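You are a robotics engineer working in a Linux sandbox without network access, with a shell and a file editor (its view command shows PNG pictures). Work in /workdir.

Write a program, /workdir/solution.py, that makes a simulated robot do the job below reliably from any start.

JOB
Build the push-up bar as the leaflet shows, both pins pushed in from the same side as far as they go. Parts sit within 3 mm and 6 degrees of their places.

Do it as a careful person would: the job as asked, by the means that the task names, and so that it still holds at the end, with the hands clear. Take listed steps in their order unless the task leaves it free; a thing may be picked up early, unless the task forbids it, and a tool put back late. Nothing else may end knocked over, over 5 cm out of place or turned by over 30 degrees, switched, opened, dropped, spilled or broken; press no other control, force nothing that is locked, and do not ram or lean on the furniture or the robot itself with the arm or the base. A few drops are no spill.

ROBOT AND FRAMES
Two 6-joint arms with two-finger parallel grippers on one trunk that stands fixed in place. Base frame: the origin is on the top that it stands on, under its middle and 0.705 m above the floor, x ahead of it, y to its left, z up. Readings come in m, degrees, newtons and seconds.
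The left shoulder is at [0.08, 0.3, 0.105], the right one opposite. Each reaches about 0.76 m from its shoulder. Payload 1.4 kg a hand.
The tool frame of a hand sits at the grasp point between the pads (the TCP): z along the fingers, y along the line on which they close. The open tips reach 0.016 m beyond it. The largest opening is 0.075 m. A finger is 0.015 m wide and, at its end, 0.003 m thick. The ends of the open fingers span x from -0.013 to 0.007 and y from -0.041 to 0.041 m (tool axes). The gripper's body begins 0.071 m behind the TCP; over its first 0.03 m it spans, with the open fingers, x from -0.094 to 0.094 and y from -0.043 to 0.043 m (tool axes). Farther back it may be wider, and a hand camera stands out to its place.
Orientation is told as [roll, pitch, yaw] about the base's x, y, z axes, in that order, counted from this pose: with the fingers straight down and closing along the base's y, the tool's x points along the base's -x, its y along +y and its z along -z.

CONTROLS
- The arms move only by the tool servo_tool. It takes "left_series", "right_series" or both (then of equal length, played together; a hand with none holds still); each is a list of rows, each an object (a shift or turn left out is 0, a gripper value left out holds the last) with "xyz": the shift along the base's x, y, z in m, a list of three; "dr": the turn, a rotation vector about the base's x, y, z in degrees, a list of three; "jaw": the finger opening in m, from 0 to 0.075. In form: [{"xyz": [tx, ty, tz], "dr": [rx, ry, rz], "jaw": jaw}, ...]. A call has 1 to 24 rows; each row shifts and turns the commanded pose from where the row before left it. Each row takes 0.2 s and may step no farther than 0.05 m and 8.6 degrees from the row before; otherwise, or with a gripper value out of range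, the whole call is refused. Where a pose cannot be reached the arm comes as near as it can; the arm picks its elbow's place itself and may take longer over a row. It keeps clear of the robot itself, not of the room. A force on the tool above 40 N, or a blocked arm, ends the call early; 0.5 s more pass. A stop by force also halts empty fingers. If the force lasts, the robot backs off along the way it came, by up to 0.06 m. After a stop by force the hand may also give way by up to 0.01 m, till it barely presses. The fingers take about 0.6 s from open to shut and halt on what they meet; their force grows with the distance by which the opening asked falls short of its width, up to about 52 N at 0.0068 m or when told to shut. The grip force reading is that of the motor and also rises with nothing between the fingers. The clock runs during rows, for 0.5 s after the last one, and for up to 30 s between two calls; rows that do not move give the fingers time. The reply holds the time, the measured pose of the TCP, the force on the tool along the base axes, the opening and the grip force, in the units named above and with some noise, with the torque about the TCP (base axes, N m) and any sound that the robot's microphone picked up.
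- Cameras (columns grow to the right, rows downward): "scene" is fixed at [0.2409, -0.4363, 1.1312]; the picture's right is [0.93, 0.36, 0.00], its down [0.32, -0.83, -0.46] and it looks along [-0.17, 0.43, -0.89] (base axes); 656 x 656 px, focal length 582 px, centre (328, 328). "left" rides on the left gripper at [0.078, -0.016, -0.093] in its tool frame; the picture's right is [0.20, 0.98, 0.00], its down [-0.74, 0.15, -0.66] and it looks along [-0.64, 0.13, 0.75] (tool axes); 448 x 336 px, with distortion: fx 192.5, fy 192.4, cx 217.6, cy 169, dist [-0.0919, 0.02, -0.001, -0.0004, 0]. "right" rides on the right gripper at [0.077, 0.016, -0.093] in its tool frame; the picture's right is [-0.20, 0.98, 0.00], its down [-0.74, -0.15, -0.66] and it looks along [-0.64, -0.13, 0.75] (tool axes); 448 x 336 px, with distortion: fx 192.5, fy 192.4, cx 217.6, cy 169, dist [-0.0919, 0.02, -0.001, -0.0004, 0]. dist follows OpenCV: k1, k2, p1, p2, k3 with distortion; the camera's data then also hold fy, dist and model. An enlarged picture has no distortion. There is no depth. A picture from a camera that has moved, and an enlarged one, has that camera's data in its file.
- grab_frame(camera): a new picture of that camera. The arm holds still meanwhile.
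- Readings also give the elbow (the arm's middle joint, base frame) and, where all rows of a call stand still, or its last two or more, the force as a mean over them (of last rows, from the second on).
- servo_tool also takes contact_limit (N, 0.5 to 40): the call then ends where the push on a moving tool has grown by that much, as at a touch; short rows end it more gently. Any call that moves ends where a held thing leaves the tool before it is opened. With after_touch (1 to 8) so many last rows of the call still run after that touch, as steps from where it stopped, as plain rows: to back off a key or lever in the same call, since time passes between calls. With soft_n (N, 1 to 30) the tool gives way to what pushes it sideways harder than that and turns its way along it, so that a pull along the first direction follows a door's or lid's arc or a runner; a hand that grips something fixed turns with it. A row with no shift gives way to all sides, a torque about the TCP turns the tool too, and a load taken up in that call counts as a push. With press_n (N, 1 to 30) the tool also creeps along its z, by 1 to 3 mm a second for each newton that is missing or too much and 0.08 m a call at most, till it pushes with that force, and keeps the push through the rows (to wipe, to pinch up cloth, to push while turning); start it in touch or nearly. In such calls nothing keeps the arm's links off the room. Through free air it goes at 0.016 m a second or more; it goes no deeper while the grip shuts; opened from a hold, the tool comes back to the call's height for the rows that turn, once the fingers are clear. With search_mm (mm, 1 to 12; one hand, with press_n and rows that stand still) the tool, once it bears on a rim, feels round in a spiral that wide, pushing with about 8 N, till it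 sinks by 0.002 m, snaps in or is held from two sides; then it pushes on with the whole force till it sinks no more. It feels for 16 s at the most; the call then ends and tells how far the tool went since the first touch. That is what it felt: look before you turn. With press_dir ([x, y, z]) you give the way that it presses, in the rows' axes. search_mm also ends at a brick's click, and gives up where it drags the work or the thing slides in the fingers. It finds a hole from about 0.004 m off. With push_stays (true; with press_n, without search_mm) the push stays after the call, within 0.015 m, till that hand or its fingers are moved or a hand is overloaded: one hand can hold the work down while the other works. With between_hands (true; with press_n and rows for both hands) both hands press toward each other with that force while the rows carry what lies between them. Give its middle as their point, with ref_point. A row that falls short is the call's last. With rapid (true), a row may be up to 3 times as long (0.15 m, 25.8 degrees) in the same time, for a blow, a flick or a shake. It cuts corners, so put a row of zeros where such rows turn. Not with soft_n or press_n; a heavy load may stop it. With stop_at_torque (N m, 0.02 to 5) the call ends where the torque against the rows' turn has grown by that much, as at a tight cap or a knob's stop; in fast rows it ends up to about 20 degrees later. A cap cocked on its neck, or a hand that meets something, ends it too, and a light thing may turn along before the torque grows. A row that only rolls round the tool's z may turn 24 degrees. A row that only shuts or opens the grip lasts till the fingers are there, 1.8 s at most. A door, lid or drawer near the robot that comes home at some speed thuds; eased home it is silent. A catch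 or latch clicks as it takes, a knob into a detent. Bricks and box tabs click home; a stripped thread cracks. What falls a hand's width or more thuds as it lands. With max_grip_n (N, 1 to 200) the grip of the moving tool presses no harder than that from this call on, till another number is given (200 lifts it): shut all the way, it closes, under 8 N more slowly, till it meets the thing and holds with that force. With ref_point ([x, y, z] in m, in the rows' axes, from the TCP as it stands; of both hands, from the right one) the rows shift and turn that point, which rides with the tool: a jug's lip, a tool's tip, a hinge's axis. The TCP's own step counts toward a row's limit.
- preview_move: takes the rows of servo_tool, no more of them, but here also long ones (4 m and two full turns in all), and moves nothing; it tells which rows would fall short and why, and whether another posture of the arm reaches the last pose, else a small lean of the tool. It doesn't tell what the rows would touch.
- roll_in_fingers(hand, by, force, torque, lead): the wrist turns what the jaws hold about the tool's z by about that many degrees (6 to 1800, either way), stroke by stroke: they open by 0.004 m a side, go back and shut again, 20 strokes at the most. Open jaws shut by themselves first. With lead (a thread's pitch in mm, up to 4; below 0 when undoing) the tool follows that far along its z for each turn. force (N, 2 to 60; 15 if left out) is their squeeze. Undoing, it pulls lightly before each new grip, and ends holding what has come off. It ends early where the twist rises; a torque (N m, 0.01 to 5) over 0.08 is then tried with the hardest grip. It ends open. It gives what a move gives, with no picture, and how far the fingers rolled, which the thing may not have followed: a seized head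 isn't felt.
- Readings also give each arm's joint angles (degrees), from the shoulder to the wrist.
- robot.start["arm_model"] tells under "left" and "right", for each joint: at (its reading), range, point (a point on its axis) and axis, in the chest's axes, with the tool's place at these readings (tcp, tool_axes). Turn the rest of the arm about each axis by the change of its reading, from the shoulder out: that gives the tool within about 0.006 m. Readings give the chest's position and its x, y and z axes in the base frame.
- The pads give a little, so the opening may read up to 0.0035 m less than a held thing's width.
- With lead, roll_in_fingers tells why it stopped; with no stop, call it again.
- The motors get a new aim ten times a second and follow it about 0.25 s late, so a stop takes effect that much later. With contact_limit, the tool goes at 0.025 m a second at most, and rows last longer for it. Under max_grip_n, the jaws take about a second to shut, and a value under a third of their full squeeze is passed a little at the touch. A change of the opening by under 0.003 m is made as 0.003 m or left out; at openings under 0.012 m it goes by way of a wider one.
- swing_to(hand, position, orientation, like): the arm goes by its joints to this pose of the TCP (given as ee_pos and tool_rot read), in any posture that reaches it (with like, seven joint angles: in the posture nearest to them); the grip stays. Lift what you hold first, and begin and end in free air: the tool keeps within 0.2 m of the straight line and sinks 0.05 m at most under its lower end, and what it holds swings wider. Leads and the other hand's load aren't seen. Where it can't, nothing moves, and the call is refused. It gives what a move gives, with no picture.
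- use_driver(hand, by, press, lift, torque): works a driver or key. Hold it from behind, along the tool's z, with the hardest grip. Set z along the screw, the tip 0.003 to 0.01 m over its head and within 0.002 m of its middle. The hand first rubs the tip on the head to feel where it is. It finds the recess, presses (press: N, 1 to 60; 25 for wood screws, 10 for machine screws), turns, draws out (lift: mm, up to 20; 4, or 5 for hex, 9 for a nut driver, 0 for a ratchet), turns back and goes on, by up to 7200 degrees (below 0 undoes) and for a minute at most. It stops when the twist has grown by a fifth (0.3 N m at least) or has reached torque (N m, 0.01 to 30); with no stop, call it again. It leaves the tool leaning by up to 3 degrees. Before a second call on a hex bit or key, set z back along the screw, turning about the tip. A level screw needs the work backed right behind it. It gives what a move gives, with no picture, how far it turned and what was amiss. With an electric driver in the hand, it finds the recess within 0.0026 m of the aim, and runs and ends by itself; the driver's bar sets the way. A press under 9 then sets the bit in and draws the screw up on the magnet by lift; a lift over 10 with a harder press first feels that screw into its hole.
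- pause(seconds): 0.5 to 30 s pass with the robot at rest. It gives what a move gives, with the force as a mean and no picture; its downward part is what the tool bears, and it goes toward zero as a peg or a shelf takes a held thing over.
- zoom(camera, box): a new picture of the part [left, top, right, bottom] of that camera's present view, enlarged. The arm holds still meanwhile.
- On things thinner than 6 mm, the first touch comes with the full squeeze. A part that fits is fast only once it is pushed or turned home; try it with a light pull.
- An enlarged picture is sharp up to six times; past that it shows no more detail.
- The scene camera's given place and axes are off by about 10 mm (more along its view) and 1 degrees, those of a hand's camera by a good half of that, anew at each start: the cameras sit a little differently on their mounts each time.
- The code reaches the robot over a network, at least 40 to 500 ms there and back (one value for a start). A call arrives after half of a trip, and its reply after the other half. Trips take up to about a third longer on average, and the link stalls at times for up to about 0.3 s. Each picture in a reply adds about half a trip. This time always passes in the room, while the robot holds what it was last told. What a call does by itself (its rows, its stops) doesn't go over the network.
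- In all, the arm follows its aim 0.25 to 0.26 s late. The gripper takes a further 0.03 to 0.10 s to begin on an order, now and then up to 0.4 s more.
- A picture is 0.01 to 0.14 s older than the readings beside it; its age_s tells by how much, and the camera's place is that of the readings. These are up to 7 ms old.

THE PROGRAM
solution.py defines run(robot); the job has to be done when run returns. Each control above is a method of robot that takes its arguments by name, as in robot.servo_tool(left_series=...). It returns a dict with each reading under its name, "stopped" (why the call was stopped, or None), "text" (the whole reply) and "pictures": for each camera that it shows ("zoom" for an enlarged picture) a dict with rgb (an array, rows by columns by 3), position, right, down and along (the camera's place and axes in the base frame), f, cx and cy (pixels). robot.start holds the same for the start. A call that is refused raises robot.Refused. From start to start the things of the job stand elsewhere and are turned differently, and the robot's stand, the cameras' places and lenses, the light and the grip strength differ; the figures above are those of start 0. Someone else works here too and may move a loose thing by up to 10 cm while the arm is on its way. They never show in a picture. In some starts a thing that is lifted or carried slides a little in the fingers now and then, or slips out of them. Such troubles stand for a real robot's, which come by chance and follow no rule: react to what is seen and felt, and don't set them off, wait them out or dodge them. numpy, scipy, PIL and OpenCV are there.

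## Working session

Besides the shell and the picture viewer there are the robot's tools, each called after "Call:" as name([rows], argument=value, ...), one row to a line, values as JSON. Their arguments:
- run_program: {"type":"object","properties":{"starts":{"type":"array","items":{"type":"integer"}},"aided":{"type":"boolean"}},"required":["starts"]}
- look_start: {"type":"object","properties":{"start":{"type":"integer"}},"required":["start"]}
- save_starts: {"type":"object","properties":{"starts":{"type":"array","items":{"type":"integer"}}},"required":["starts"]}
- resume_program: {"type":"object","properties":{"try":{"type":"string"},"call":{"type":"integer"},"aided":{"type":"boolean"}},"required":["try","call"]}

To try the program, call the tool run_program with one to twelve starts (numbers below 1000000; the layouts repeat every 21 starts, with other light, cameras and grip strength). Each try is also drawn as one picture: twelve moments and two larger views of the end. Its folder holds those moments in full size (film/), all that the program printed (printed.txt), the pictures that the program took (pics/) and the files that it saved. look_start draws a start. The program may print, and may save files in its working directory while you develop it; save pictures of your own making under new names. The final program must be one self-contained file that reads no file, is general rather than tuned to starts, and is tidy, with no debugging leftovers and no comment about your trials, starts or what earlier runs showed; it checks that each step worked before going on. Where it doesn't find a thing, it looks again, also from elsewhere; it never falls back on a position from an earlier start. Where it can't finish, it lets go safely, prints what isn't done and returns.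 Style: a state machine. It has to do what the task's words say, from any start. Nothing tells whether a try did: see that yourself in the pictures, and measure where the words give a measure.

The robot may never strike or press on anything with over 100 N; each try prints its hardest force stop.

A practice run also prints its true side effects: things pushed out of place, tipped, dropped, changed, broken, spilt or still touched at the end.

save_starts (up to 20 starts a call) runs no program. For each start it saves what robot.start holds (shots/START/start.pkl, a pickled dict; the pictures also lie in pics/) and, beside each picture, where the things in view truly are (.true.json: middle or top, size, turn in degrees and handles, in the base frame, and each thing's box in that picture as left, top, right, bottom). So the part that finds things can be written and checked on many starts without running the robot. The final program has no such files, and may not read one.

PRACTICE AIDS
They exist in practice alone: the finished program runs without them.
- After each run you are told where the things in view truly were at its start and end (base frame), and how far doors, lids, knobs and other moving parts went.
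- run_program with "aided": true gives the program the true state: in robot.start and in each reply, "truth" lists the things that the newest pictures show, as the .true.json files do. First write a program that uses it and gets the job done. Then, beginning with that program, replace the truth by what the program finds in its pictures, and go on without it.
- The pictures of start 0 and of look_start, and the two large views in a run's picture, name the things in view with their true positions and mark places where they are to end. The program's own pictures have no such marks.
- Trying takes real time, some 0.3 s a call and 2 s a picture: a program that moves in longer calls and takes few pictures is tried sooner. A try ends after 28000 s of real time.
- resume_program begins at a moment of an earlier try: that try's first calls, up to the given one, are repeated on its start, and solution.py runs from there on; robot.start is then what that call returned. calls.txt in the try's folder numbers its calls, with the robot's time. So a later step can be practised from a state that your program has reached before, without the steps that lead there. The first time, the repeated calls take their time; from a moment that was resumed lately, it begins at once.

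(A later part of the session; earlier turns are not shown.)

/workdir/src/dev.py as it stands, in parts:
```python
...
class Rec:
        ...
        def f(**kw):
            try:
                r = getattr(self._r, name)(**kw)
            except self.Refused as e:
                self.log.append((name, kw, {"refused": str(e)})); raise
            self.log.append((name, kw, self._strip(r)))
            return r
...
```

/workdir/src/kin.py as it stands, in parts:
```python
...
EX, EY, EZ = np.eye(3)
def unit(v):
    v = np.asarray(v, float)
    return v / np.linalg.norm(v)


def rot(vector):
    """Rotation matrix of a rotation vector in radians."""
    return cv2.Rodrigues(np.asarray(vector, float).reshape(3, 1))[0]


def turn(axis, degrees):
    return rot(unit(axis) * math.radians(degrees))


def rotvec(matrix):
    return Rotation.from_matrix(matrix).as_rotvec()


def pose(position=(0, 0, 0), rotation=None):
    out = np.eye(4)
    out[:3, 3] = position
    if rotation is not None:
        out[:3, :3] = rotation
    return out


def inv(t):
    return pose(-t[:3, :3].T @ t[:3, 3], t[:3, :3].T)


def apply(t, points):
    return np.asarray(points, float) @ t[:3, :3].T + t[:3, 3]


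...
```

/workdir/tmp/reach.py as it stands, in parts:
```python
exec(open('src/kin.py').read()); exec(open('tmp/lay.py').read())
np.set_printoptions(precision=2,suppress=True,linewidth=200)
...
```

View /workdir/tmp/a.png

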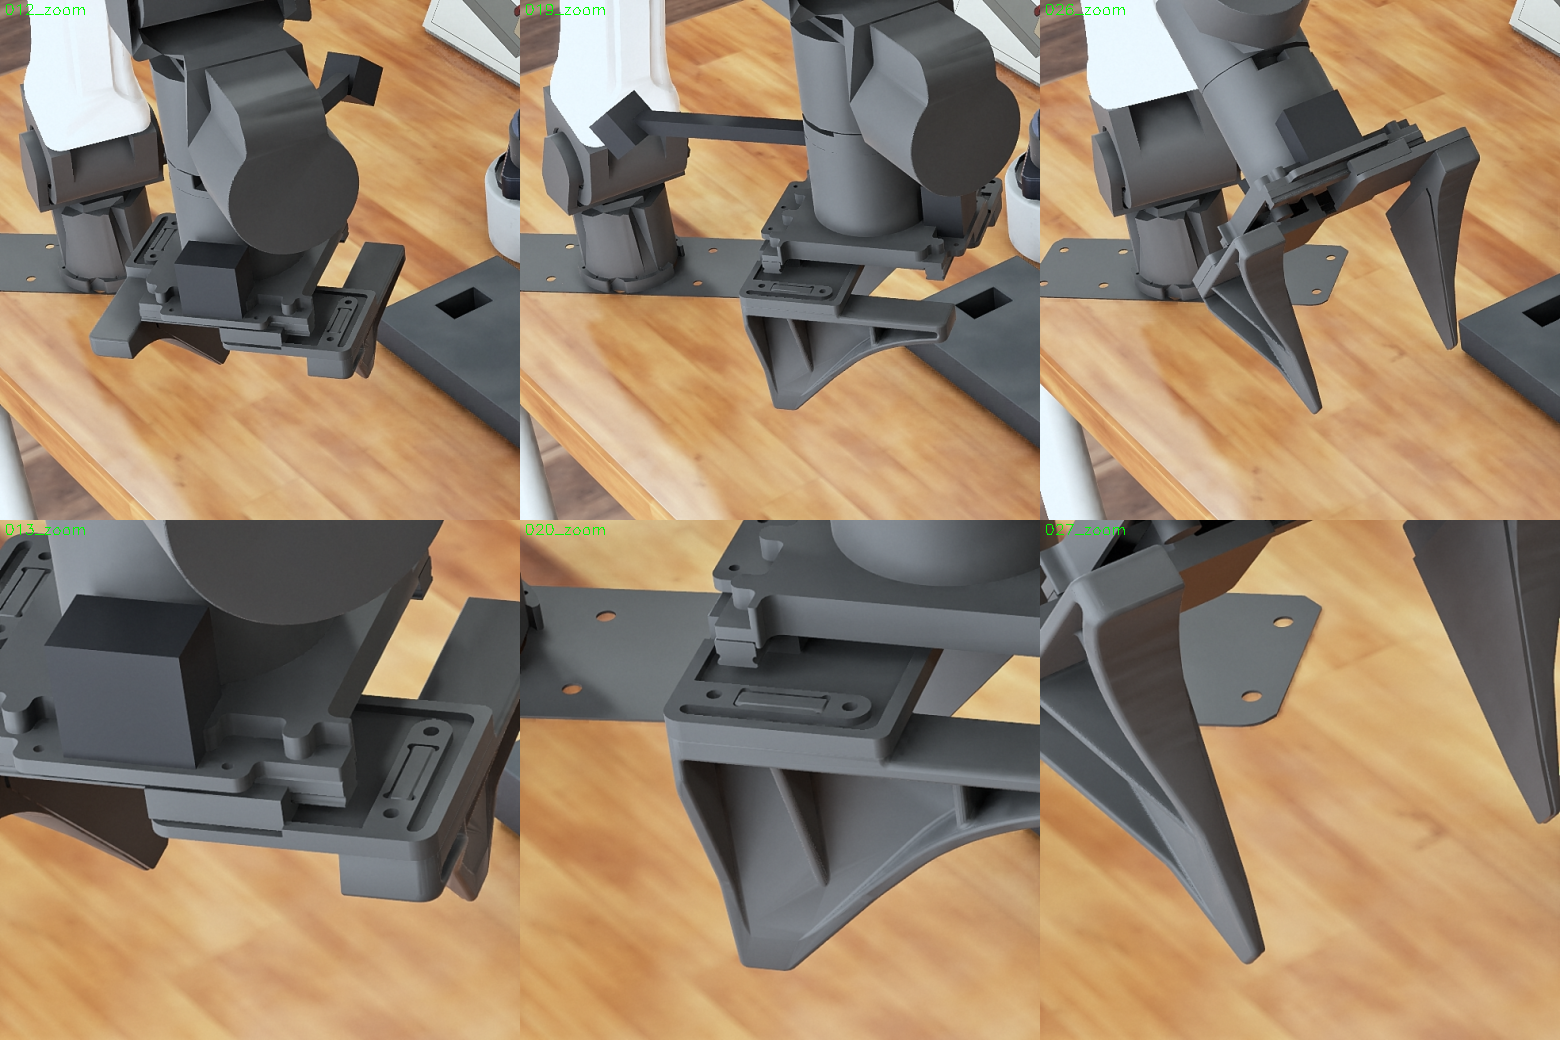

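View /workdir/tmp/b.png

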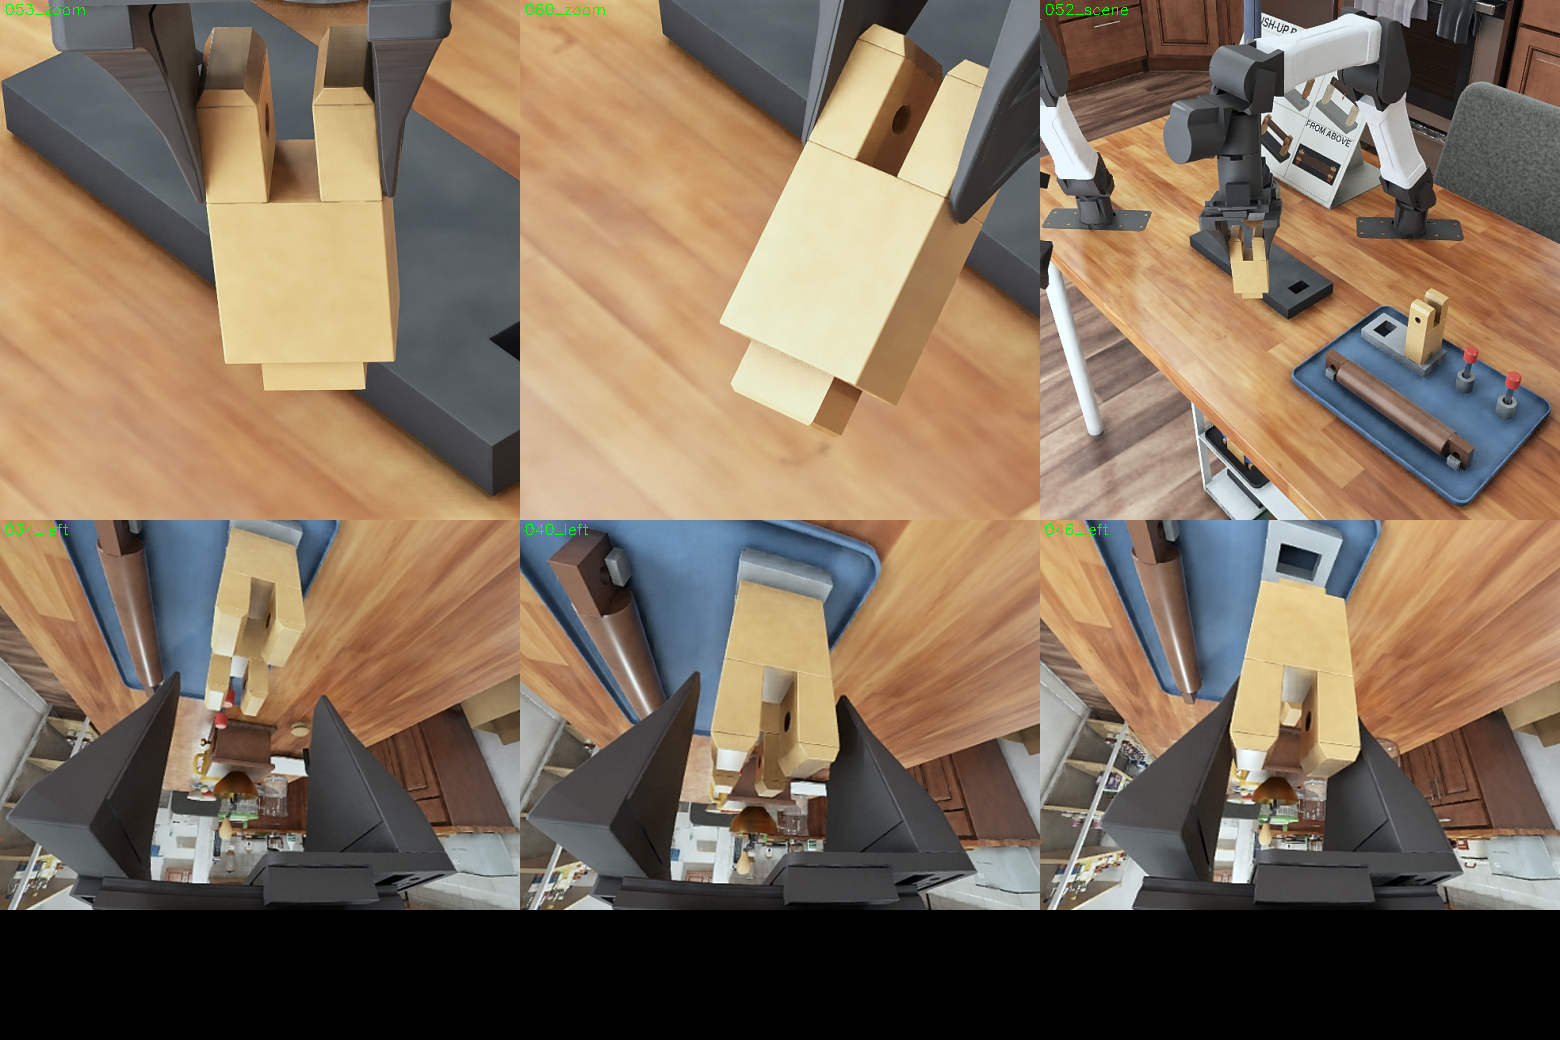

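```bash
cd /workdir; cat > src/vis.py <<'E'

# ------------------------------------------------------------------ shapes
from scipy.spatial import ConvexHull


class Shape:
    """Edges that can show in a picture, and convex solids that hide what is behind."""

    def __init__(self):
        self.rows, self.solids, self.corners = [], [], []

    def edge(self, a, b, face1, face2, smooth=False):
        self.rows.append([*a, *b, *face1, *face2, smooth])

    def solid(self, points):
        planes = ConvexHull(points).equations
        self.solids.append(planes[np.unique(planes.round(6), axis=0, return_index=True)[1]])
        self.corners.append(np.array(points, float))
        return self

    def prism(self, outline, low, high, frame=np.eye(4), caps=(0, 1), solid=True):
        """An anticlockwise outline in the frame's x-y plane, drawn out along its z."""
        ring = [apply(frame, [[x, y, z] for x, y in outline]) for z in (low, high)]
        axis = frame[:3, 2]
        sides = [unit(np.cross(b - a, axis)) for a, b in zip(ring[0], np.roll(ring[0], -1, 0))]
        for i, side in enumerate(sides):
            self.edge(ring[0][i], ring[1][i], sides[i - 1], side)
            for cap in caps:
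                self.edge(ring[cap][i], ring[cap][(i + 1) % len(sides)], side, axis * (2 * cap - 1))
        return self.solid(np.vstack(ring)) if solid else self

    def block(self, size, low, high, at=(0, 0), caps=(0, 1)):
        return self.prism(rectangle(*size) + at, low, high, caps=caps)

    def lathe(self, profile, frame=np.eye(4), rims=None, count=36):
        """A convex profile of (radius, z), from low to high, turned about the frame's z."""
        angles = np.arange(count) * 2 * math.pi / count
        rings = [apply(frame, np.c_[r * np.cos(angles), r * np.sin(angles), np.full(count, z)])
                 for r, z in profile]
        steps = np.diff([(0, profile[0][1]), *profile, (0, profile[-1][1])], axis=0)
        mid = angles + math.pi / count
        faces = [np.c_[dz * np.cos(mid), dz * np.sin(mid), np.full(count, -dr)]
                 @ frame[:3, :3].T / math.hypot(dr, dz) for dr, dz in steps]
        for k, ring in enumerate(rings):
            for i in range(count):
                if rims is None or k in rims:
                    self.edge(ring[i], ring[(i + 1) % count], faces[k][i], faces[k + 1][i])
                if k:
                    self.edge(rings[k - 1][i], ring[i], faces[k][i - 1], faces[k][i], True)
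        return self.solid(np.vstack([ring[::2] for ring in rings]))

    def opening(self, outline, frame):
        """The rim of a hole in the face whose outward normal is the frame's z."""
        ring = apply(frame, [[x, y, 0] for x, y in outline])
        for a, b in zip(ring, np.roll(ring, -1, 0)):
            self.edge(a, b, frame[:3, 2], frame[:3, 2])
        return self

    def done(self):
        self.table = np.array(self.rows, float).reshape(-1, 13)
        self.cloud = np.vstack(self.corners)
        self.balls = [(c.mean(0), np.linalg.norm(c - c.mean(0), axis=1).max()) for c in self.corners]
        return self

    def hides(self, eye, points, margin=-0.0002):
        """Which points lie behind or in a solid, seen from the eye (all in the shape's frame)."""
        hidden = np.zeros(len(points), bool)
        rays = points - eye
        lengths = np.maximum((rays * rays).sum(1), 1e-12)
        for planes, (centre, radius) in zip(self.solids, self.balls):
            share = np.clip(rays @ (centre - eye) / lengths, 0, 1)
            near = np.flatnonzero(~hidden & (np.linalg.norm(
                eye + share[:, None] * rays - centre, axis=1) < radius + 2 * abs(margin)))
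            if len(near):
                height = planes[:, :3] @ eye + planes[:, 3] - margin
                slope = rays[near] @ planes[:, :3].T
                cut = -height / np.where(np.abs(slope) < 1e-12, 1e-12, slope)
                enter = np.where(slope < -1e-12, cut, 0).max(1)
                leave = np.where(slope >= -1e-12, cut, 1).min(1)
                hidden[near] = np.maximum(enter, 0) < np.minimum(leave, 1)
        return hidden


def rectangle(length, width):
    return np.array([[-1, -1], [1, -1], [1, 1], [-1, 1]]) * [length / 2, width / 2]


def circle(radius, count=20):
    angles = np.arange(count) * 2 * math.pi / count
    return radius * np.c_[np.cos(angles), np.sin(angles)]


def rounded(length, width, radius, count=4):
    angles = np.linspace(0, math.pi / 2, count + 1)
    centres = rectangle(length - 2 * radius, width - 2 * radius)
    return np.vstack([c + radius * np.c_[np.cos(angles + k * math.pi / 2), np.sin(angles + k * math.pi / 2)]
                      for k, c in zip((2, 3, 0, 1), centres)])


ALONG_X = pose(rotation=np.array([EY, EZ, EX]).T)


def facing_y(side, y, x, z):
    return pose([x, side * y, z], turn(EX, -90 * side))


# ---------------------------------------------------------------- pictures

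class Body:
    """A thing or camera, placed relative to its parent (none: the base frame)."""

    def __init__(self, name, shape=None, local=None, parent=None):
        self.name, self.shape, self.parent = name, shape, parent
        self.local = np.eye(4) if local is None else local

    @property
    def pose(self):
        return self.local if self.parent is None else self.parent.pose @ self.local

    def place(self, where, parent=None):
        self.parent = parent
        self.local = where if parent is None else inv(parent.pose) @ where

    def chain(self):
        return [self] + (self.parent.chain() if self.parent else [])


def camera_pose(data):
    axes = np.array([data["right"], data["down"], data["along"]], float).T
    return pose(data["position"], Rotation.from_matrix(axes).as_matrix())


class Picture:
    def __init__(self, data, camera):
        self.camera, self.rgb = camera, np.asarray(data["rgb"])
        self.f, self.centre = data["f"], np.array([data["cx"], data["cy"]]) - 0.5
        self.size = np.array(self.rgb.shape[1::-1])
        self.tone = cv2.GaussianBlur(np.sqrt(self.rgb.astype(np.float32) + 12) * 20, (0, 0), 0.8)

    def project(self, points):
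        local = apply(inv(self.camera.pose), points)
        depth = np.maximum(local[..., 2], 1e-3)
        return local[..., :2] * (self.f / depth[..., None]) + self.centre, local[..., 2]

    def inside(self, pixels, border=3):
        return ((pixels > border) & (pixels < self.size - 1 - border)).all(-1)

    def sample(self, pixels, image=None):
        pixels = pixels.astype(np.float32)
        return cv2.remap(self.tone if image is None else image, pixels[..., 0], pixels[..., 1],
                         cv2.INTER_LINEAR, borderMode=cv2.BORDER_REPLICATE)

    def hidden(self, points, blockers):
        eye, out = self.camera.pose[:3, 3], np.zeros(len(points), bool)
        for body, margin in blockers:
            back = inv(body.pose)
            out[~out] = body.shape.hides(apply(back, eye), apply(back, points[~out]), margin)
        return out

    def outline(self, body, blockers, spacing=5.0):
        """Points along the visible edges of a body, and their directions, in its own frame."""
        table, where = body.shape.table, body.pose
        eye = apply(inv(where), self.camera.pose[:3, 3])
        sight = eye - (table[:, :3] + table[:, 3:6]) / 2
        sight /= np.linalg.norm(sight, axis=1)[:, None]
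        one, two = (table[:, 6:9] * sight).sum(1), (table[:, 9:12] * sight).sum(1)
        shown = np.where(table[:, 12] > 0, one * two < 0, np.maximum(one, two) > 0.08)
        ids = np.flatnonzero(shown)
        a, b = table[ids, :3], table[ids, 3:6]
        (pa, da), (pb, db) = self.project(apply(where, a)), self.project(apply(where, b))
        lengths = np.minimum(np.linalg.norm(pb - pa, axis=1), 3000) / spacing
        counts = np.diff(np.round(np.r_[0, np.cumsum(lengths)])).astype(int)
        which = np.repeat(np.arange(len(ids)), counts)
        share = (np.arange(len(which)) - np.repeat(np.cumsum(counts) - counts, counts) + 0.5) / counts[which]
        points = a[which] + share[:, None] * (b - a)[which]
        pixels, depth = self.project(apply(where, points))
        keep = self.inside(pixels) & (depth > 0.02)
        keep[keep] = ~self.hidden(apply(where, points[keep]), blockers)
        ways = (b - a)[which][keep]
        self.debug = (ids[which][keep], share[keep])
        return points[keep], ways / np.linalg.norm(ways, axis=1)[:, None]

    def normals(self, body, points, ways):
        where = body.pose
        pixels = self.project(apply(where, points))[0]
        along = self.project(apply(where, points + 1e-4 * ways))[0] - pixels
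        along /= np.maximum(np.linalg.norm(along, axis=1), 1e-9)[:, None]
        return pixels, np.c_[-along[:, 1], along[:, 0]]

    def edges_near(self, pixels, normals, reach):
        """For each pixel, the offset along its normal to the likeliest edge, and its contrast."""
        span = int(math.ceil(reach)) + 2
        steps = np.arange(-span, span + 0.1, 0.5 if reach < 8 else 1.0)
        line = pixels[:, None] + steps[None, :, None] * normals[:, None]
        side = 1.3 * np.c_[normals[:, 1], -normals[:, 0]][:, None]
        profile = (self.sample(line) + self.sample(line + side) + self.sample(line - side)) / 3
        pitch = steps[1] - steps[0]
        slope = np.linalg.norm(profile[:, 2:] - profile[:, :-2], axis=2) / (2 * pitch)
        left, mid, right = slope[:, :-2], slope[:, 1:-1], slope[:, 2:]
        steps = steps[2:-2]
        score = ((mid >= left) & (mid > right)) * mid / (mid + 12) * np.exp(-(steps / reach) ** 2)
        row, best = np.arange(len(pixels)), score.argmax(1)
        left, mid, right = left[row, best], mid[row, best], right[row, best]
        offset = steps[best] + pitch * np.clip(0.5 * (right - left) / np.maximum(2 * mid - left - right, 1e-6), -1, 1)
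        return offset, np.where(score[row, best] > 0, mid, 0)


FAINT = 3.0


def fit(pictures, bodies, free, blockers, reaches=(10, 6, 4, 2.5, 2, 2)):
    """Moves the free bodies until the edges of the bodies lie on edges of the pictures.
    free maps a body to how far it may be off (six values: m, then radians, its own axes)."""
    order = list(free)
    first = {body: body.local.copy() for body in order}
    stiffness = np.concatenate([1 / np.asarray(free[body], float) ** 2 for body in order])
    for round_, reach in enumerate(reaches):
        if round_ % 2 == 0:
            samples = [(p, body, *p.outline(body, blockers)) for p in pictures for body in bodies]
        matches = []
        for picture, body, points, ways in samples:
            if len(points):
                pixels, normals = picture.normals(body, points, ways)
                offset, contrast = picture.edges_near(pixels, normals, reach)
                weight = (contrast > FAINT) * contrast / (contrast + 10)
                matches.append((picture, body, points, pixels + offset[:, None] * normals, normals, weight))
        for _ in range(3):
            off = np.concatenate([np.r_[d[:3, 3], rotvec(d[:3, :3])]
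                                  for d in (inv(first[body]) @ body.local for body in order)])
            matrix, pull = np.diag(stiffness), -stiffness * off
            for picture, body, points, targets, normals, weight in matches:
                world = apply(body.pose, points)
                pixels, depth = picture.project(world)
                miss = ((targets - pixels) * normals).sum(1)
                grade = np.c_[normals * picture.f, -((pixels - picture.centre) * normals).sum(1)]
                grade = (grade / depth[:, None]) @ picture.camera.pose[:3, :3].T
                rows = np.zeros((len(world), len(off)))
                for sign, chain in ((1, body.chain()), (-1, picture.camera.chain())):
                    for link in chain:
                        if link in free:
                            k, where = 6 * order.index(link), link.pose
                            rows[:, k:k + 3] += sign * grade @ where[:3, :3]
                            rows[:, k + 3:k + 6] += sign * np.cross(world - where[:3, 3], grade) @ where[:3, :3]
                scale = 0.3 * reach
                trust = weight / (1 + (miss / scale) ** 2) ** 2 / (2 * scale) ** 2
                matrix += rows.T @ (rows * trust[:, None])
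                pull += rows.T @ (miss * trust)
            step = np.linalg.solve(matrix, pull).reshape(-1, 6)
            for body, move in zip(order, step):
                body.local = body.local @ pose(move[:3], rot(move[3:]))
    return dict(zip(order, np.sqrt(np.diag(np.linalg.inv(matrix))).reshape(-1, 6)))


def support(pictures, body, blockers):
    """The share of a body's visible edge points that lie on an edge, and their number."""
    good = total = 0
    for picture in pictures:
        points, ways = picture.outline(body, blockers)
        if len(points):
            offset, contrast = picture.edges_near(*picture.normals(body, points, ways), 3)
            good += ((np.abs(offset) < 1.2) & (contrast > FAINT)).sum()
            total += len(points)
    return good / max(total, 1), total


def best_shift(picture, bodies, blockers, reach):
    """The shift in pixels that lays the bodies' edges best on the picture's, and its score."""
    shrink = max(1.0, reach / 16)
    small = cv2.resize(picture.tone, None, fx=1 / shrink, fy=1 / shrink, interpolation=cv2.INTER_AREA)
    small = cv2.GaussianBlur(small, (0, 0), 0.7)
    gx, gy = cv2.Scharr(small, -1, 1, 0) / 32, cv2.Scharr(small, -1, 0, 1) / 32
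    xx, yy, xy = (gx * gx).sum(2), (gy * gy).sum(2), (gx * gy).sum(2)
    power = xx + yy + 1e-6
    field = np.dstack([xx - yy, 2 * xy]) * (np.sqrt(power) / (np.sqrt(power) + 12) / power)[..., None]
    found = [picture.normals(body, *picture.outline(body, blockers, 3 * shrink)) for body in bodies]
    pixels, normals = (np.vstack(part) for part in zip(*found))
    if len(pixels) < 8:
        return np.zeros(2), 0.0
    span = int(math.ceil(reach / shrink))
    field = np.pad(field, ((span + 1, span + 1), (span + 1, span + 1), (0, 0)))
    cells = np.round((pixels + 0.5) / shrink - 0.5).astype(int) + 1
    doubled = np.c_[normals[:, 0] ** 2 - normals[:, 1] ** 2, 2 * normals[:, 0] * normals[:, 1]]
    votes = np.zeros((2 * span + 1,) * 2)
    for (u, v), direction in zip(cells, doubled):
        votes += field[v:v + 2 * span + 1, u:u + 2 * span + 1] @ direction
    grid = np.arange(-span, span + 1)
    votes *= (1 - 0.15 * (grid[:, None] ** 2 + grid[None] ** 2) / span ** 2) / len(cells)
    v, u = np.unravel_index(votes.argmax(), votes.shape)
    return np.array([grid[u], grid[v]]) * shrink, float(votes[v, u])
E
cat > tmp/cal0.py <<'E'
exec(open('src/kin.py').read()); exec(open('src/vis.py').read())
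import json,pickle,sys
from scipy.optimize import least_squares
np.set_printoptions(precision=4,suppress=True,linewidth=200)
def load(path,cam=None):
    d=json.load(open(path+'.json')); d['rgb']=cv2.imread(path+'.png')[:,:,::-1]
    cam=cam or Body('cam',local=camera_pose(d))
    return Picture(d,cam)
def draw(p,bodies,blockers,k=1,spacing=4):
    im=cv2.resize(np.ascontiguousarray(p.rgb[:,:,::-1]),None,fx=k,fy=k,interpolation=cv2.INTER_CUBIC)
    for b in bodies:
        pts,ways=p.outline(b,blockers,spacing)
        if not len(pts): continue
        px,n=p.normals(b,pts,ways); off,c=p.edges_near(px,n,3)
        for (u,v),o,cc in zip(px,off,c):
            cv2.circle(im,(int(round(((u+.5)*k-.5)*16)),int(round(((v+.5)*k-.5)*16))),14,(0,255,0) if abs(o)<1.2 and cc>FAINT else (255,0,255),-1,cv2.LINE_AA,4)
    return im
D=dict(sx=.105,sl=.021,sw=.031,L=.27,W=.1,H=.024,
  uh=.098,ux=.03,uy=.05,slot=.018,floor=.063,ch=.004,hz=.081,hr=.0045,tl=.018,tx=.02,ty=.03,
  br=.018,bl=.088,et=.016,eh=.016,bh=.005,bL=.12,bx=.105,
  pr=.009,ph=.016,pc=.0015,sr=.004,pl=.058,
  rl=.12,rw=.056,rz=.021,rx=-.07,ry=.055,cr=.0115,cz=.028,p1=.04,p2=.105,ci=.006,
  TL=.3,TW=.22,TR=.02,TZ=.012)
def shapes(D):
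    g=type('G',(),D); S={}
    s=Shape().block((g.L,g.W),-g.H,0)
    for e in(-1,1): s.opening(rectangle(g.sl,g.sw),pose([e*g.sx,0,0]))
    S['sole']=s.done()
    w,i=g.uy/2,g.slot/2
    cheek=[(w,g.uh-g.ch),(w-g.ch,g.uh),(i+g.ch,g.uh),(i,g.uh-g.ch),(i,g.floor)]
    s=Shape().prism([(-w,0),(w,0)]+cheek+[(-y,z) for y,z in cheek[::-1]],-g.ux/2,g.ux/2,ALONG_X,solid=False)
    s.solid([[x,y,z] for x in(-g.ux/2,g.ux/2) for y in(-w,w) for z in(0,g.floor)])
    for e in(-1,1):
        s.solid([[x,e*y,z] for x in(-g.ux/2,g.ux/2) for y,z in cheek[:4]+[(i,g.floor-.01),(w,g.floor-.01)]])
        s.opening(circle(g.hr),facing_y(e,w,0,g.hz))
    s.block((g.tx,g.ty),-g.tl,0,caps=(0,))
    S['up']=s.done()
    s=Shape().lathe([(g.br,-g.bl),(g.br,g.bl)],ALONG_X)
    for e in(-1,1):
        s.block((g.bL-g.bl,g.et),-g.eh,g.eh,at=(e*(g.bL+g.bl)/2,0))
        for f in(-1,1): s.opening(circle(g.bh),facing_y(f,g.et/2,e*g.bx,0))
    S['bar']=s.done()
    S['pin']=Shape().lathe([(g.pr,0),(g.pr,g.ph-g.pc),(g.pr-g.pc,g.ph)]).lathe([(g.sr,-g.pl),(g.sr,0)],rims=(0,)).done()
    s=Shape().block((g.rl,g.rw),.004,g.rz,at=(g.rx,g.ry))
    for x in(g.p1,g.p2): s.lathe([(g.cr,.004),(g.cr,g.cz)],pose([x,g.ry,0])).opening(circle(g.ci),pose([x,g.ry,g.cz]))
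    s.opening(rounded(g.TL,g.TW,g.TR),pose([0,0,g.TZ]))
    S['tray']=s.done()
    return S
E
cat > tmp/cal1.py <<'E'
exec(open('tmp/cal0.py').read())
S=shapes(D)
r='runs/004_start10/pics/'
p0=load(r+'000_scene'); cam=p0.camera
ps=[load(r+'%03d_zoom'%k,cam) for k in range(2,8)]
Y=turn(EZ,48)
B=[Body('sole',S['sole'],pose([.2,.026,.024],turn(EZ,45))),Body('tray',S['tray'],pose([.474,.278,0],Y)),Body('bar',S['bar'],pose([.514,.241,.022],Y)),
 Body('up',S['up'],pose([.362,.238,.023],Y)),Body('up',S['up'],pose([.409,.29,.023],turn(EZ,46))),Body('pin',S['pin'],pose([.46,.345,.062])),Body('pin',S['pin'],pose([.504,.393,.062]))]
bl=[(b,-.0002) for b in B]
sh,sc=best_shift(p0,B,bl,30); print(sh,sc)
cam.local=cam.local@pose(rotation=rot([sh[1]/p0.f,-sh[0]/p0.f,0]))
fit([p0],B,{cam:[.02]*3+[.03]*3},bl,(4,3,2,2))
fit(ps,B,{cam:[.02]*3+[.03]*3},bl,(10,6,4,3))
print(cam.local)
ims=[draw(p,B,bl) for p in ps]
cv2.imwrite('tmp/a.png',np.vstack([np.hstack(ims[:2]),np.hstack(ims[2:4])]))
pickle.dump(cam.local,open('tmp/cam10.pkl','wb'))
E
python3 tmp/cal1.py
```

```text
[ 5.625 -3.75 ] 0.46220186884699627
[[-0.05    0.6066 -0.7934  1.1086]
 [ 0.9987  0.0308 -0.0394  0.1444]
 [ 0.0005 -0.7944 -0.6074  0.7193]
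 [ 0.      0.      0.      1.    ]]
```

View /workdir/tmp/a.png

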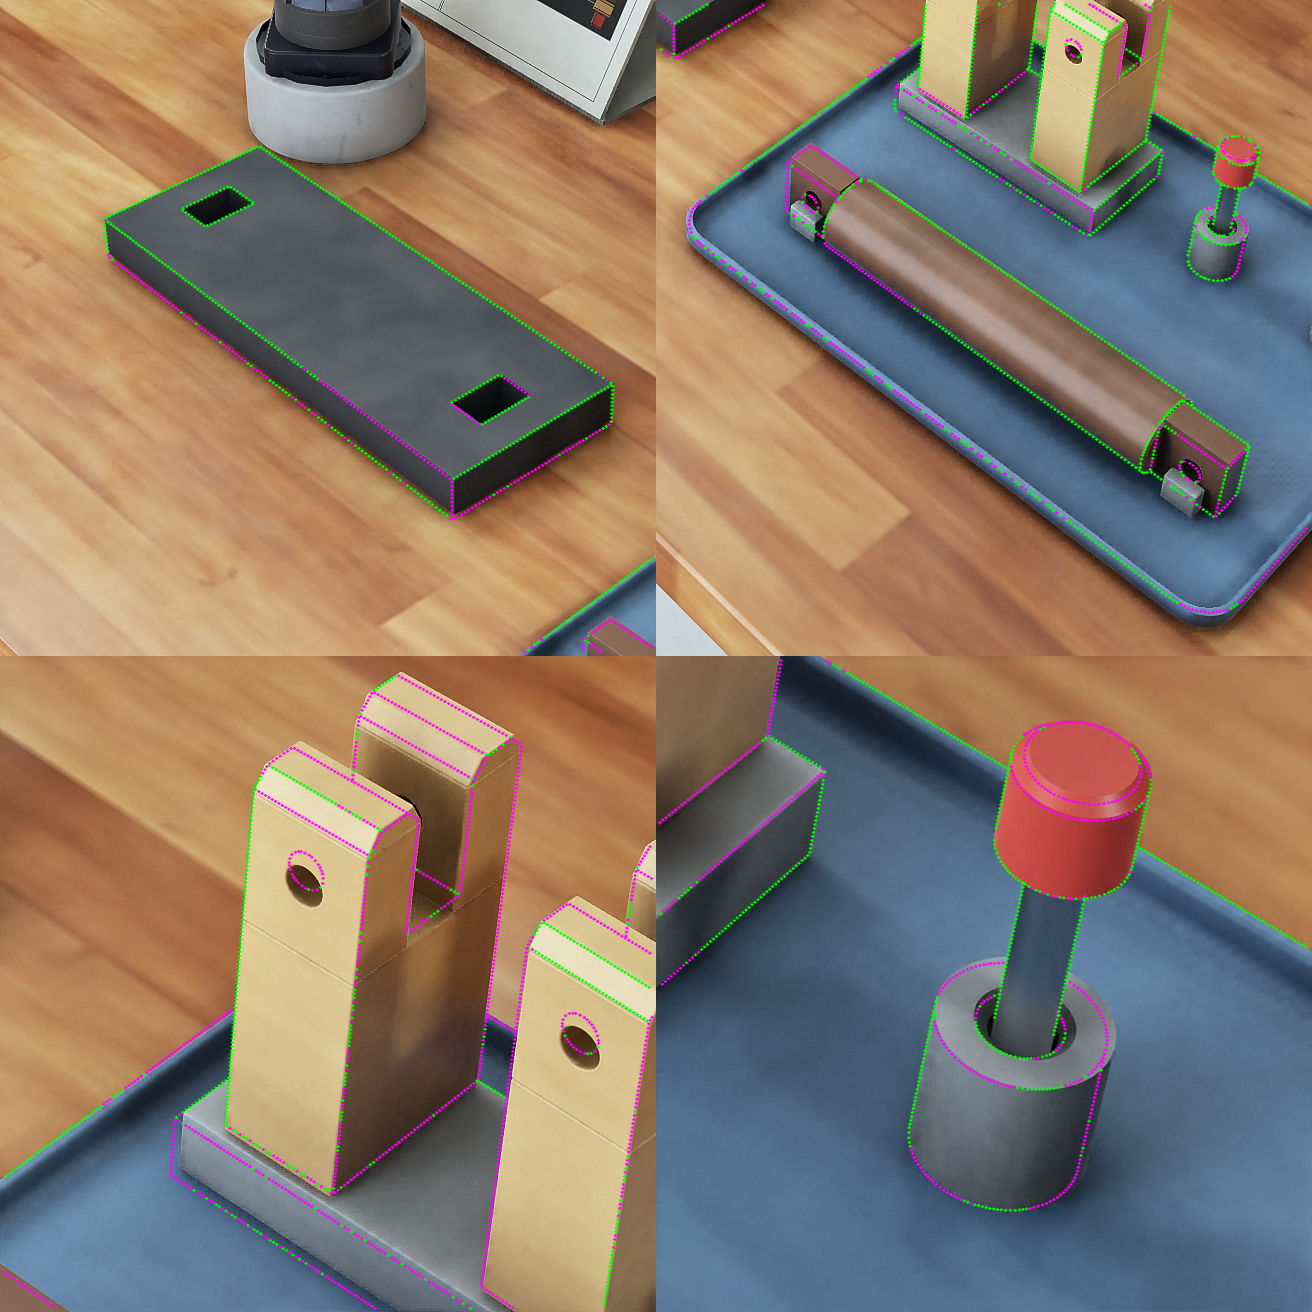

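```bash
cd /workdir; cat >> tmp/cal0.py <<'E'
def dimfit(D,keys,groups,reaches,verbose=True):
    """groups: list of (pictures, bodies(with .kind), free dict)"""
    D=dict(D)
    for reach in reaches:
        S=shapes(D); dS={}
        for k in keys:
            E=dict(D); E[k]+=1e-5; dS[k]=shapes(E)
        order=[b for g in groups for b in g[2]]; n=6*len(order)+len(keys)
        M=np.zeros((n,n)); v=np.zeros(n)
        for g in groups:
            for b,s in g[2].items():
                k=6*order.index(b); M[range(k,k+6),range(k,k+6)]+=1/np.array(s)**2
        M[range(n-len(keys),n),range(n-len(keys),n)]+=1/.003**2
        for g in groups:
            pics,bodies,free=g[:3]
            for b in bodies: b.shape=S[b.name]
            bl=[(b,-.0002) for b in bodies]+(g[3] if len(g)>3 else [])
            for p in pics:
                for b in bodies:
                    pts,ways=p.outline(b,bl,4)
                    if not len(pts): continue
                    ids,sh=p.debug
                    px,nn=p.normals(b,pts,ways); off,c=p.edges_near(px,nn,reach)
                    w=(c>FAINT)*c/(c+10)/(1+(off/(.4*reach))**2)**2
                    W=apply(b.pose,pts); px,dep=p.project(W)
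                    gr=(np.c_[nn*p.f,-((px-p.centre)*nn).sum(1)]/dep[:,None])@p.camera.pose[:3,:3].T
                    R=np.zeros((len(W),n))
                    for sign,ch in((1,b.chain()),(-1,p.camera.chain())):
                        for l in ch:
                            if l in free:
                                k=6*order.index(l); T=l.pose
                                R[:,k:k+3]+=sign*gr@T[:3,:3]; R[:,k+3:k+6]+=sign*np.cross(W-T[:3,3],gr)@T[:3,:3]
                    for j,k in enumerate(keys):
                        t=dS[k][b.name].table[ids]; q=t[:,:3]+sh[:,None]*(t[:,3:6]-t[:,:3])
                        R[:,n-len(keys)+j]=(((q-pts)/1e-5)@b.pose[:3,:3].T*gr).sum(1)
                    M+=R.T@(R*w[:,None]); v+=R.T@(off*w)
        st=np.linalg.solve(M,v)
        for i,b in enumerate(order): b.local=b.local@pose(st[6*i:6*i+3],rot(st[6*i+3:6*i+6]))
        for j,k in enumerate(keys): D[k]+=st[n-len(keys)+j]
    sd=np.sqrt(np.diag(np.linalg.inv(M)))[n-len(keys):]
    if verbose: print(' '.join('%s=%.2f(%.2f)'%(k,D[k]*1000,s*1000) for k,s in zip(keys,sd)))
    return D
E
cat > tmp/cal2.py <<'E'
exec(open('tmp/cal0.py').read())
D.update(hz=.078,floor=.06,uh=.098,rz=.022,cr=.012,pc=.002,eh=.018,bh=.0048)
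S=shapes(D); groups=[]
for r,tr in(('runs/004_start10/pics/',[(.2,.026,45),(.474,.278,48),(.514,.241,48),(.362,.238,48),(.409,.29,46),(.46,.345,48),(.504,.393,48)]),
            ('runs/004_start0/pics/',[(.178,-.058,48),(.41,.211,33),(.44,.164,33),(.292,.2,33),(.351,.238,33),(.414,.278,33),(.469,.314,33)])):
    p0=load(r+'000_scene'); cam=p0.camera
    ps=[load(r+'%03d_zoom'%k,cam) for k in range(2,8)]
    B=[Body(n,S[n],pose([x,y,z],turn(EZ,a))) for n,z,(x,y,a) in zip(['sole','tray','bar','up','up','pin','pin'],[.024,0,.022,.023,.023,.062,.062],tr)]
    bl=[(b,-.0002) for b in B]
    sh,sc=best_shift(p0,B,bl,30)
    cam.local=cam.local@pose(rotation=rot([sh[1]/p0.f,-sh[0]/p0.f,0]))
    fit([p0],B,{cam:[.02]*3+[.03]*3},bl,(4,3,2,2))
    fit(ps,B,{cam:[.02]*3+[.03]*3},bl,(10,6,4,3))
    e=1e-6; flat=[.001,.001,e,e,e,.01]
    free={cam:[.005]*3+[.005]*3,B[0]:[e]*6,B[1]:flat,B[2]:[.001,.001,e,.01,e,.01],B[3]:[.001,.001,.0003,e,e,.01],B[4]:[.001,.001,.0003,e,e,.01],B[5]:[.001,.001,e,.02,.02,e],B[6]:[.001,.001,e,.02,.02,e]}
    groups.append((ps,B,free))
keys=[k for k in D if k not in('L','W','tl','tx','ty','pl','H')]
D=dimfit(D,keys,groups,(8,8,6,6,4,4,3,3,2,2))
pickle.dump(D,open('tmp/D.pkl','wb'))
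for g in groups:
    for b in g[1][2:]: print(b.name,(inv(g[1][1].pose)@b.pose)[:3,3]*1000,np.degrees(rotvec((inv(g[1][1].pose)@b.pose)[:3,:3])))
S=shapes(D)
for g in groups:
    for b in g[1]: b.shape=S[b.name]
ims=[draw(g[0][k],g[1],[(b,-.0002) for b in g[1]]) for g in groups for k in (1,2)]
cv2.imwrite('tmp/a.png',np.vstack([np.hstack(ims[:2]),np.hstack(ims[2:4])]))
E
python3 tmp/cal2.py
```

```text
sx=105.18(0.06) sl=20.88(0.11) sw=30.93(0.14) uh=98.50(0.06) ux=29.59(0.02) uy=49.78(0.03) slot=15.05(0.03) floor=60.29(0.07) ch=4.17(0.02) hz=78.04(0.06) hr=4.82(0.02) br=17.85(0.03) bl=88.58(0.07) et=13.33(0.09) eh=18.14(0.13) bh=5.28(0.14) bL=120.16(0.08) bx=105.20(0.19) pr=9.05(0.01) ph=17.08(0.05) pc=2.03(0.01) sr=4.02(0.01) rl=120.00(0.06) rw=53.70(0.05) rz=20.14(0.03) rx=-70.22(0.04) ry=55.11(0.04) cr=12.09(0.01) cz=27.96(0.03) p1=40.13(0.03) p2=105.30(0.04) ci=6.82(0.01) TL=301.11(0.11) TW=220.82(0.09) TR=21.55(0.14) TZ=10.78(0.05)
bar [  0.0897 -55.4725  22.0068] [ 0.216  -0.0034 -0.0058]
up [-104.1632   53.6194   22.7825] [ 0.     -0.      0.2613]
up [-33.9471  54.019   23.1592] [ 0.     -0.     -1.1626]
pin [40.5942 54.1235 62.0148] [-0.0984 -0.058   0.5696]
pin [105.6343  54.1708  62.0146] [-0.0446 -0.0246  0.5698]
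bar [ -0.1639 -55.3702  21.9903] [-0.659   0.0016  0.0134]
up [-106.0754   54.239    23.145 ] [0.     0.     0.0048]
up [-35.7089  54.5375  22.5126] [-0.      0.      0.0608]
pin [39.5926 54.7049 61.9951] [ 0.0571 -0.1813 -0.1058]
pin [104.6953  54.6572  61.9973] [-0.0289 -0.1043 -0.1061]
```

View /workdir/tmp/a.png

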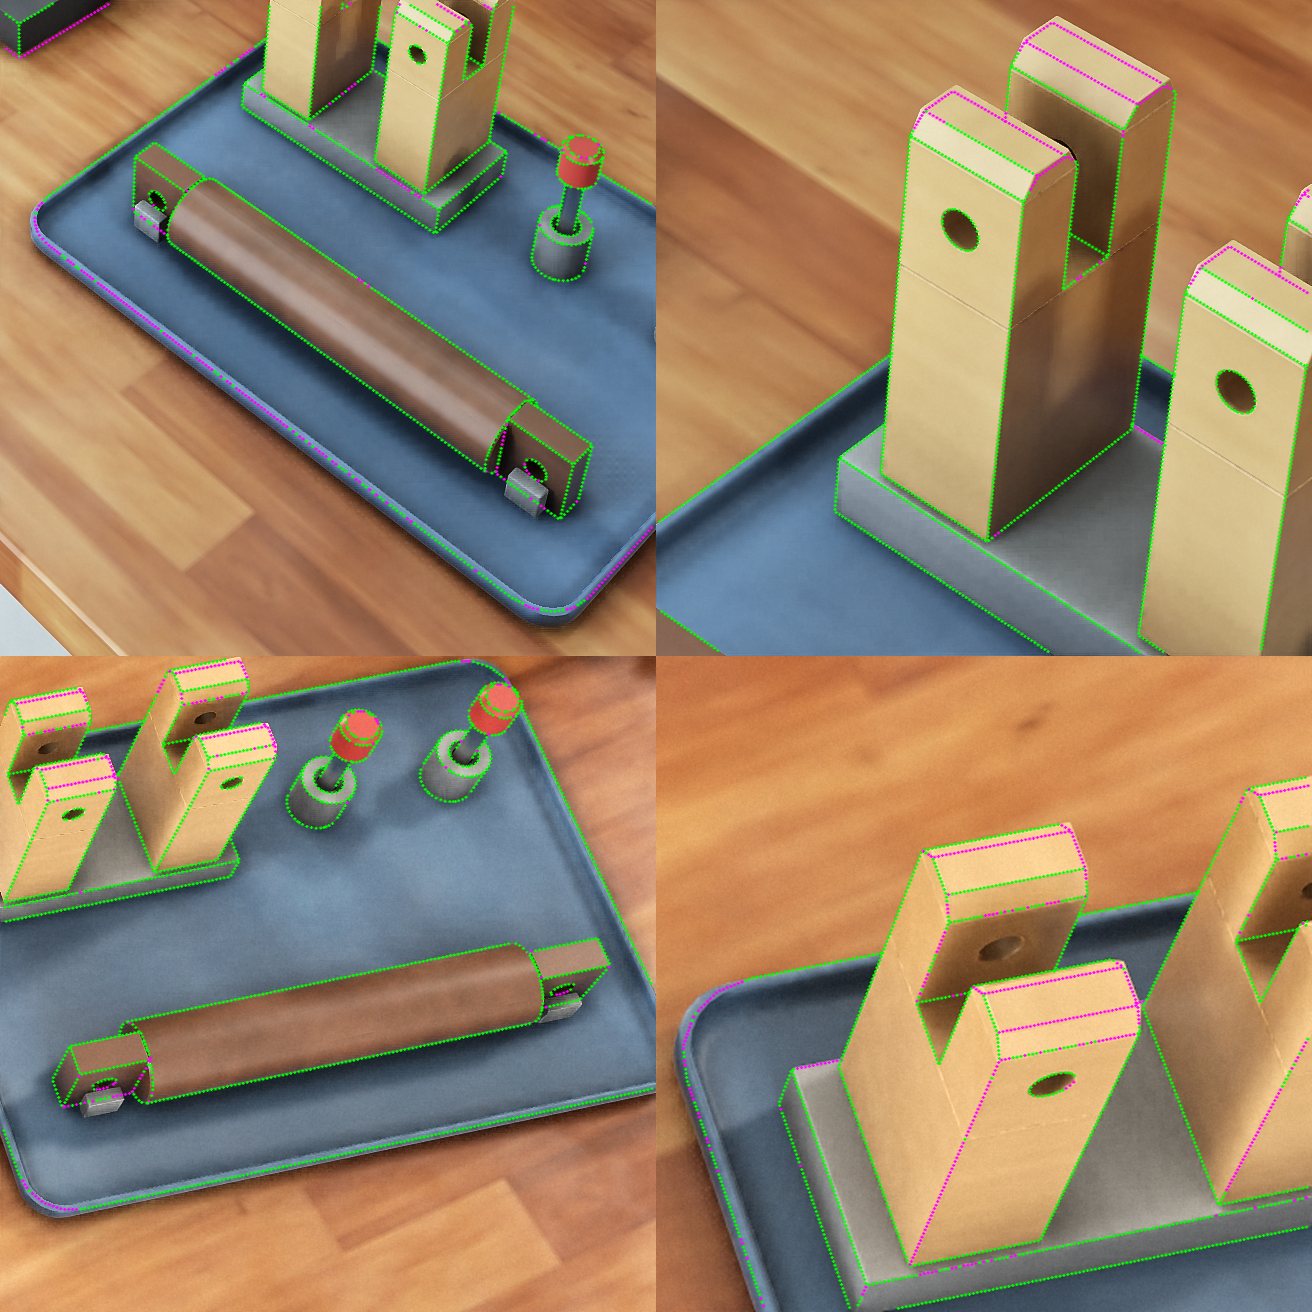

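```bash
cd /workdir; python3 - <<'E'
s=open('tmp/cal0.py').read()
s=s.replace("cheek=[(w,g.uh-g.ch),(w-g.ch,g.uh),(i+g.ch,g.uh),(i,g.uh-g.ch),(i,g.floor)]","cheek=[(w,g.uh-g.ch),(w-g.cw,g.uh),(i+g.iw,g.uh),(i,g.uh-g.ih),(i,g.floor)]")
s=s.replace("ch=.004,","ch=.005,cw=.004,iw=.004,ih=.005,tc=.0015,")
s=s.replace("s.block((g.tx,g.ty),-g.tl,0,caps=(0,))","s.block((g.tx,g.ty),-g.tl+g.tc,0,caps=(0,)); s.opening(rectangle(g.tx-2*g.tc,g.ty-2*g.tc),pose([0,0,-g.tl],turn(EX,180)))")
open('tmp/cal0.py','w').write(s)
s=open('tmp/cal2.py').read()
s=s.replace("uh=.098,rz=.022","uh=.0995,slot=.015,et=.014,rw=.054,ph=.017,rz=.02")
s=s.replace("ims=[draw(g[0][k],g[1],[(b,-.0002) for b in g[1]]) for g in groups for k in (1,2)]","""
r='runs/006_start10/pics/'
cam=groups[0][0][0].camera; G=[]
for nm,T in(('053_zoom',pose([.36,.035,.135],turn(EZ,2)@turn(EY,1))),('060_zoom',pose([.419,.022,.135],turn(EZ,-28)@turn(EY,-51)))):
    p=load(r+nm,cam); b=Body('up',S['up'],T@pose([0,0,-.04])); bl=[(b,-.0002)]
    fit([p],[b],{b:[.002]*3+[.03]*3},bl,(15,10,8,6,4,3,2,2)); G.append(([p],[b],{b:[.001]*3+[.01]*3}))
D=dimfit(D,['tl','tx','ty','tc','uh','ch','cw','iw','ih','slot','uy','ux'],G,(8,6,4,4,3,3,2,2))
S=shapes(D)
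for g in G: g[1][0].shape=S['up']
ims=[draw(g[0][k],g[1],[(b,-.0002) for b in g[1]]) for g,k in((groups[0],2),(groups[0],3),(G[0],0),(G[1],0))]
""")
open('tmp/cal2.py','w').write(s)
E
python3 tmp/cal2.py
```

```text
sx=105.16(0.06) sl=20.87(0.11) sw=30.94(0.14) uh=99.80(0.06) ux=29.65(0.02) uy=49.66(0.04) slot=15.11(0.03) floor=60.28(0.07) ch=5.59(0.04) cw=2.76(0.03) iw=3.41(0.02) ih=5.59(0.04) tc=1.50(3.00) hz=77.92(0.06) hr=4.81(0.02) br=17.84(0.03) bl=88.59(0.07) et=13.31(0.08) eh=18.21(0.13) bh=5.29(0.14) bL=120.13(0.08) bx=105.16(0.19) pr=9.05(0.01) ph=17.08(0.05) pc=2.03(0.01) sr=4.02(0.01) rl=119.92(0.06) rw=53.69(0.05) rz=20.12(0.03) rx=-70.16(0.04) ry=53.70(0.04) cr=12.09(0.01) cz=27.95(0.03) p1=40.15(0.03) p2=105.31(0.04) ci=6.82(0.01) TL=300.96(0.11) TW=217.96(0.08) TR=21.38(0.14) TZ=10.86(0.05)
bar [  0.1287 -56.9507  21.9949] [ 0.4658  0.0017 -0.007 ]
up [-104.3095   52.3866   22.5406] [ 0.     -0.      0.1436]
up [-34.0371  52.7229  23.0121] [ 0.     -0.     -1.2642]
pin [40.5956 52.6852 62.0042] [-0.0415 -0.0629  0.5637]
pin [105.64    52.7255  62.0038] [ 0.0059 -0.0329  0.5637]
bar [ -0.1769 -56.8018  21.9986] [-0.5438  0.0008  0.0213]
up [-105.9877   52.7553   23.1844] [-0.      0.     -0.0008]
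up [-35.7422  52.9769  22.7267] [-0.     -0.      0.0428]
pin [39.6264 53.251  61.998 ] [ 0.1085 -0.1598 -0.0979]
pin [104.7062  53.2117  61.9997] [ 0.0377 -0.0988 -0.0977]
tl=17.77(2.12) tx=19.44(0.24) ty=30.47(0.11) tc=1.73(2.12) uh=100.55(0.08) ch=5.72(0.18) cw=2.84(0.05) iw=3.54(0.05) ih=6.03(0.11) slot=15.04(0.05) uy=49.98(0.05) ux=29.71(0.09)
```

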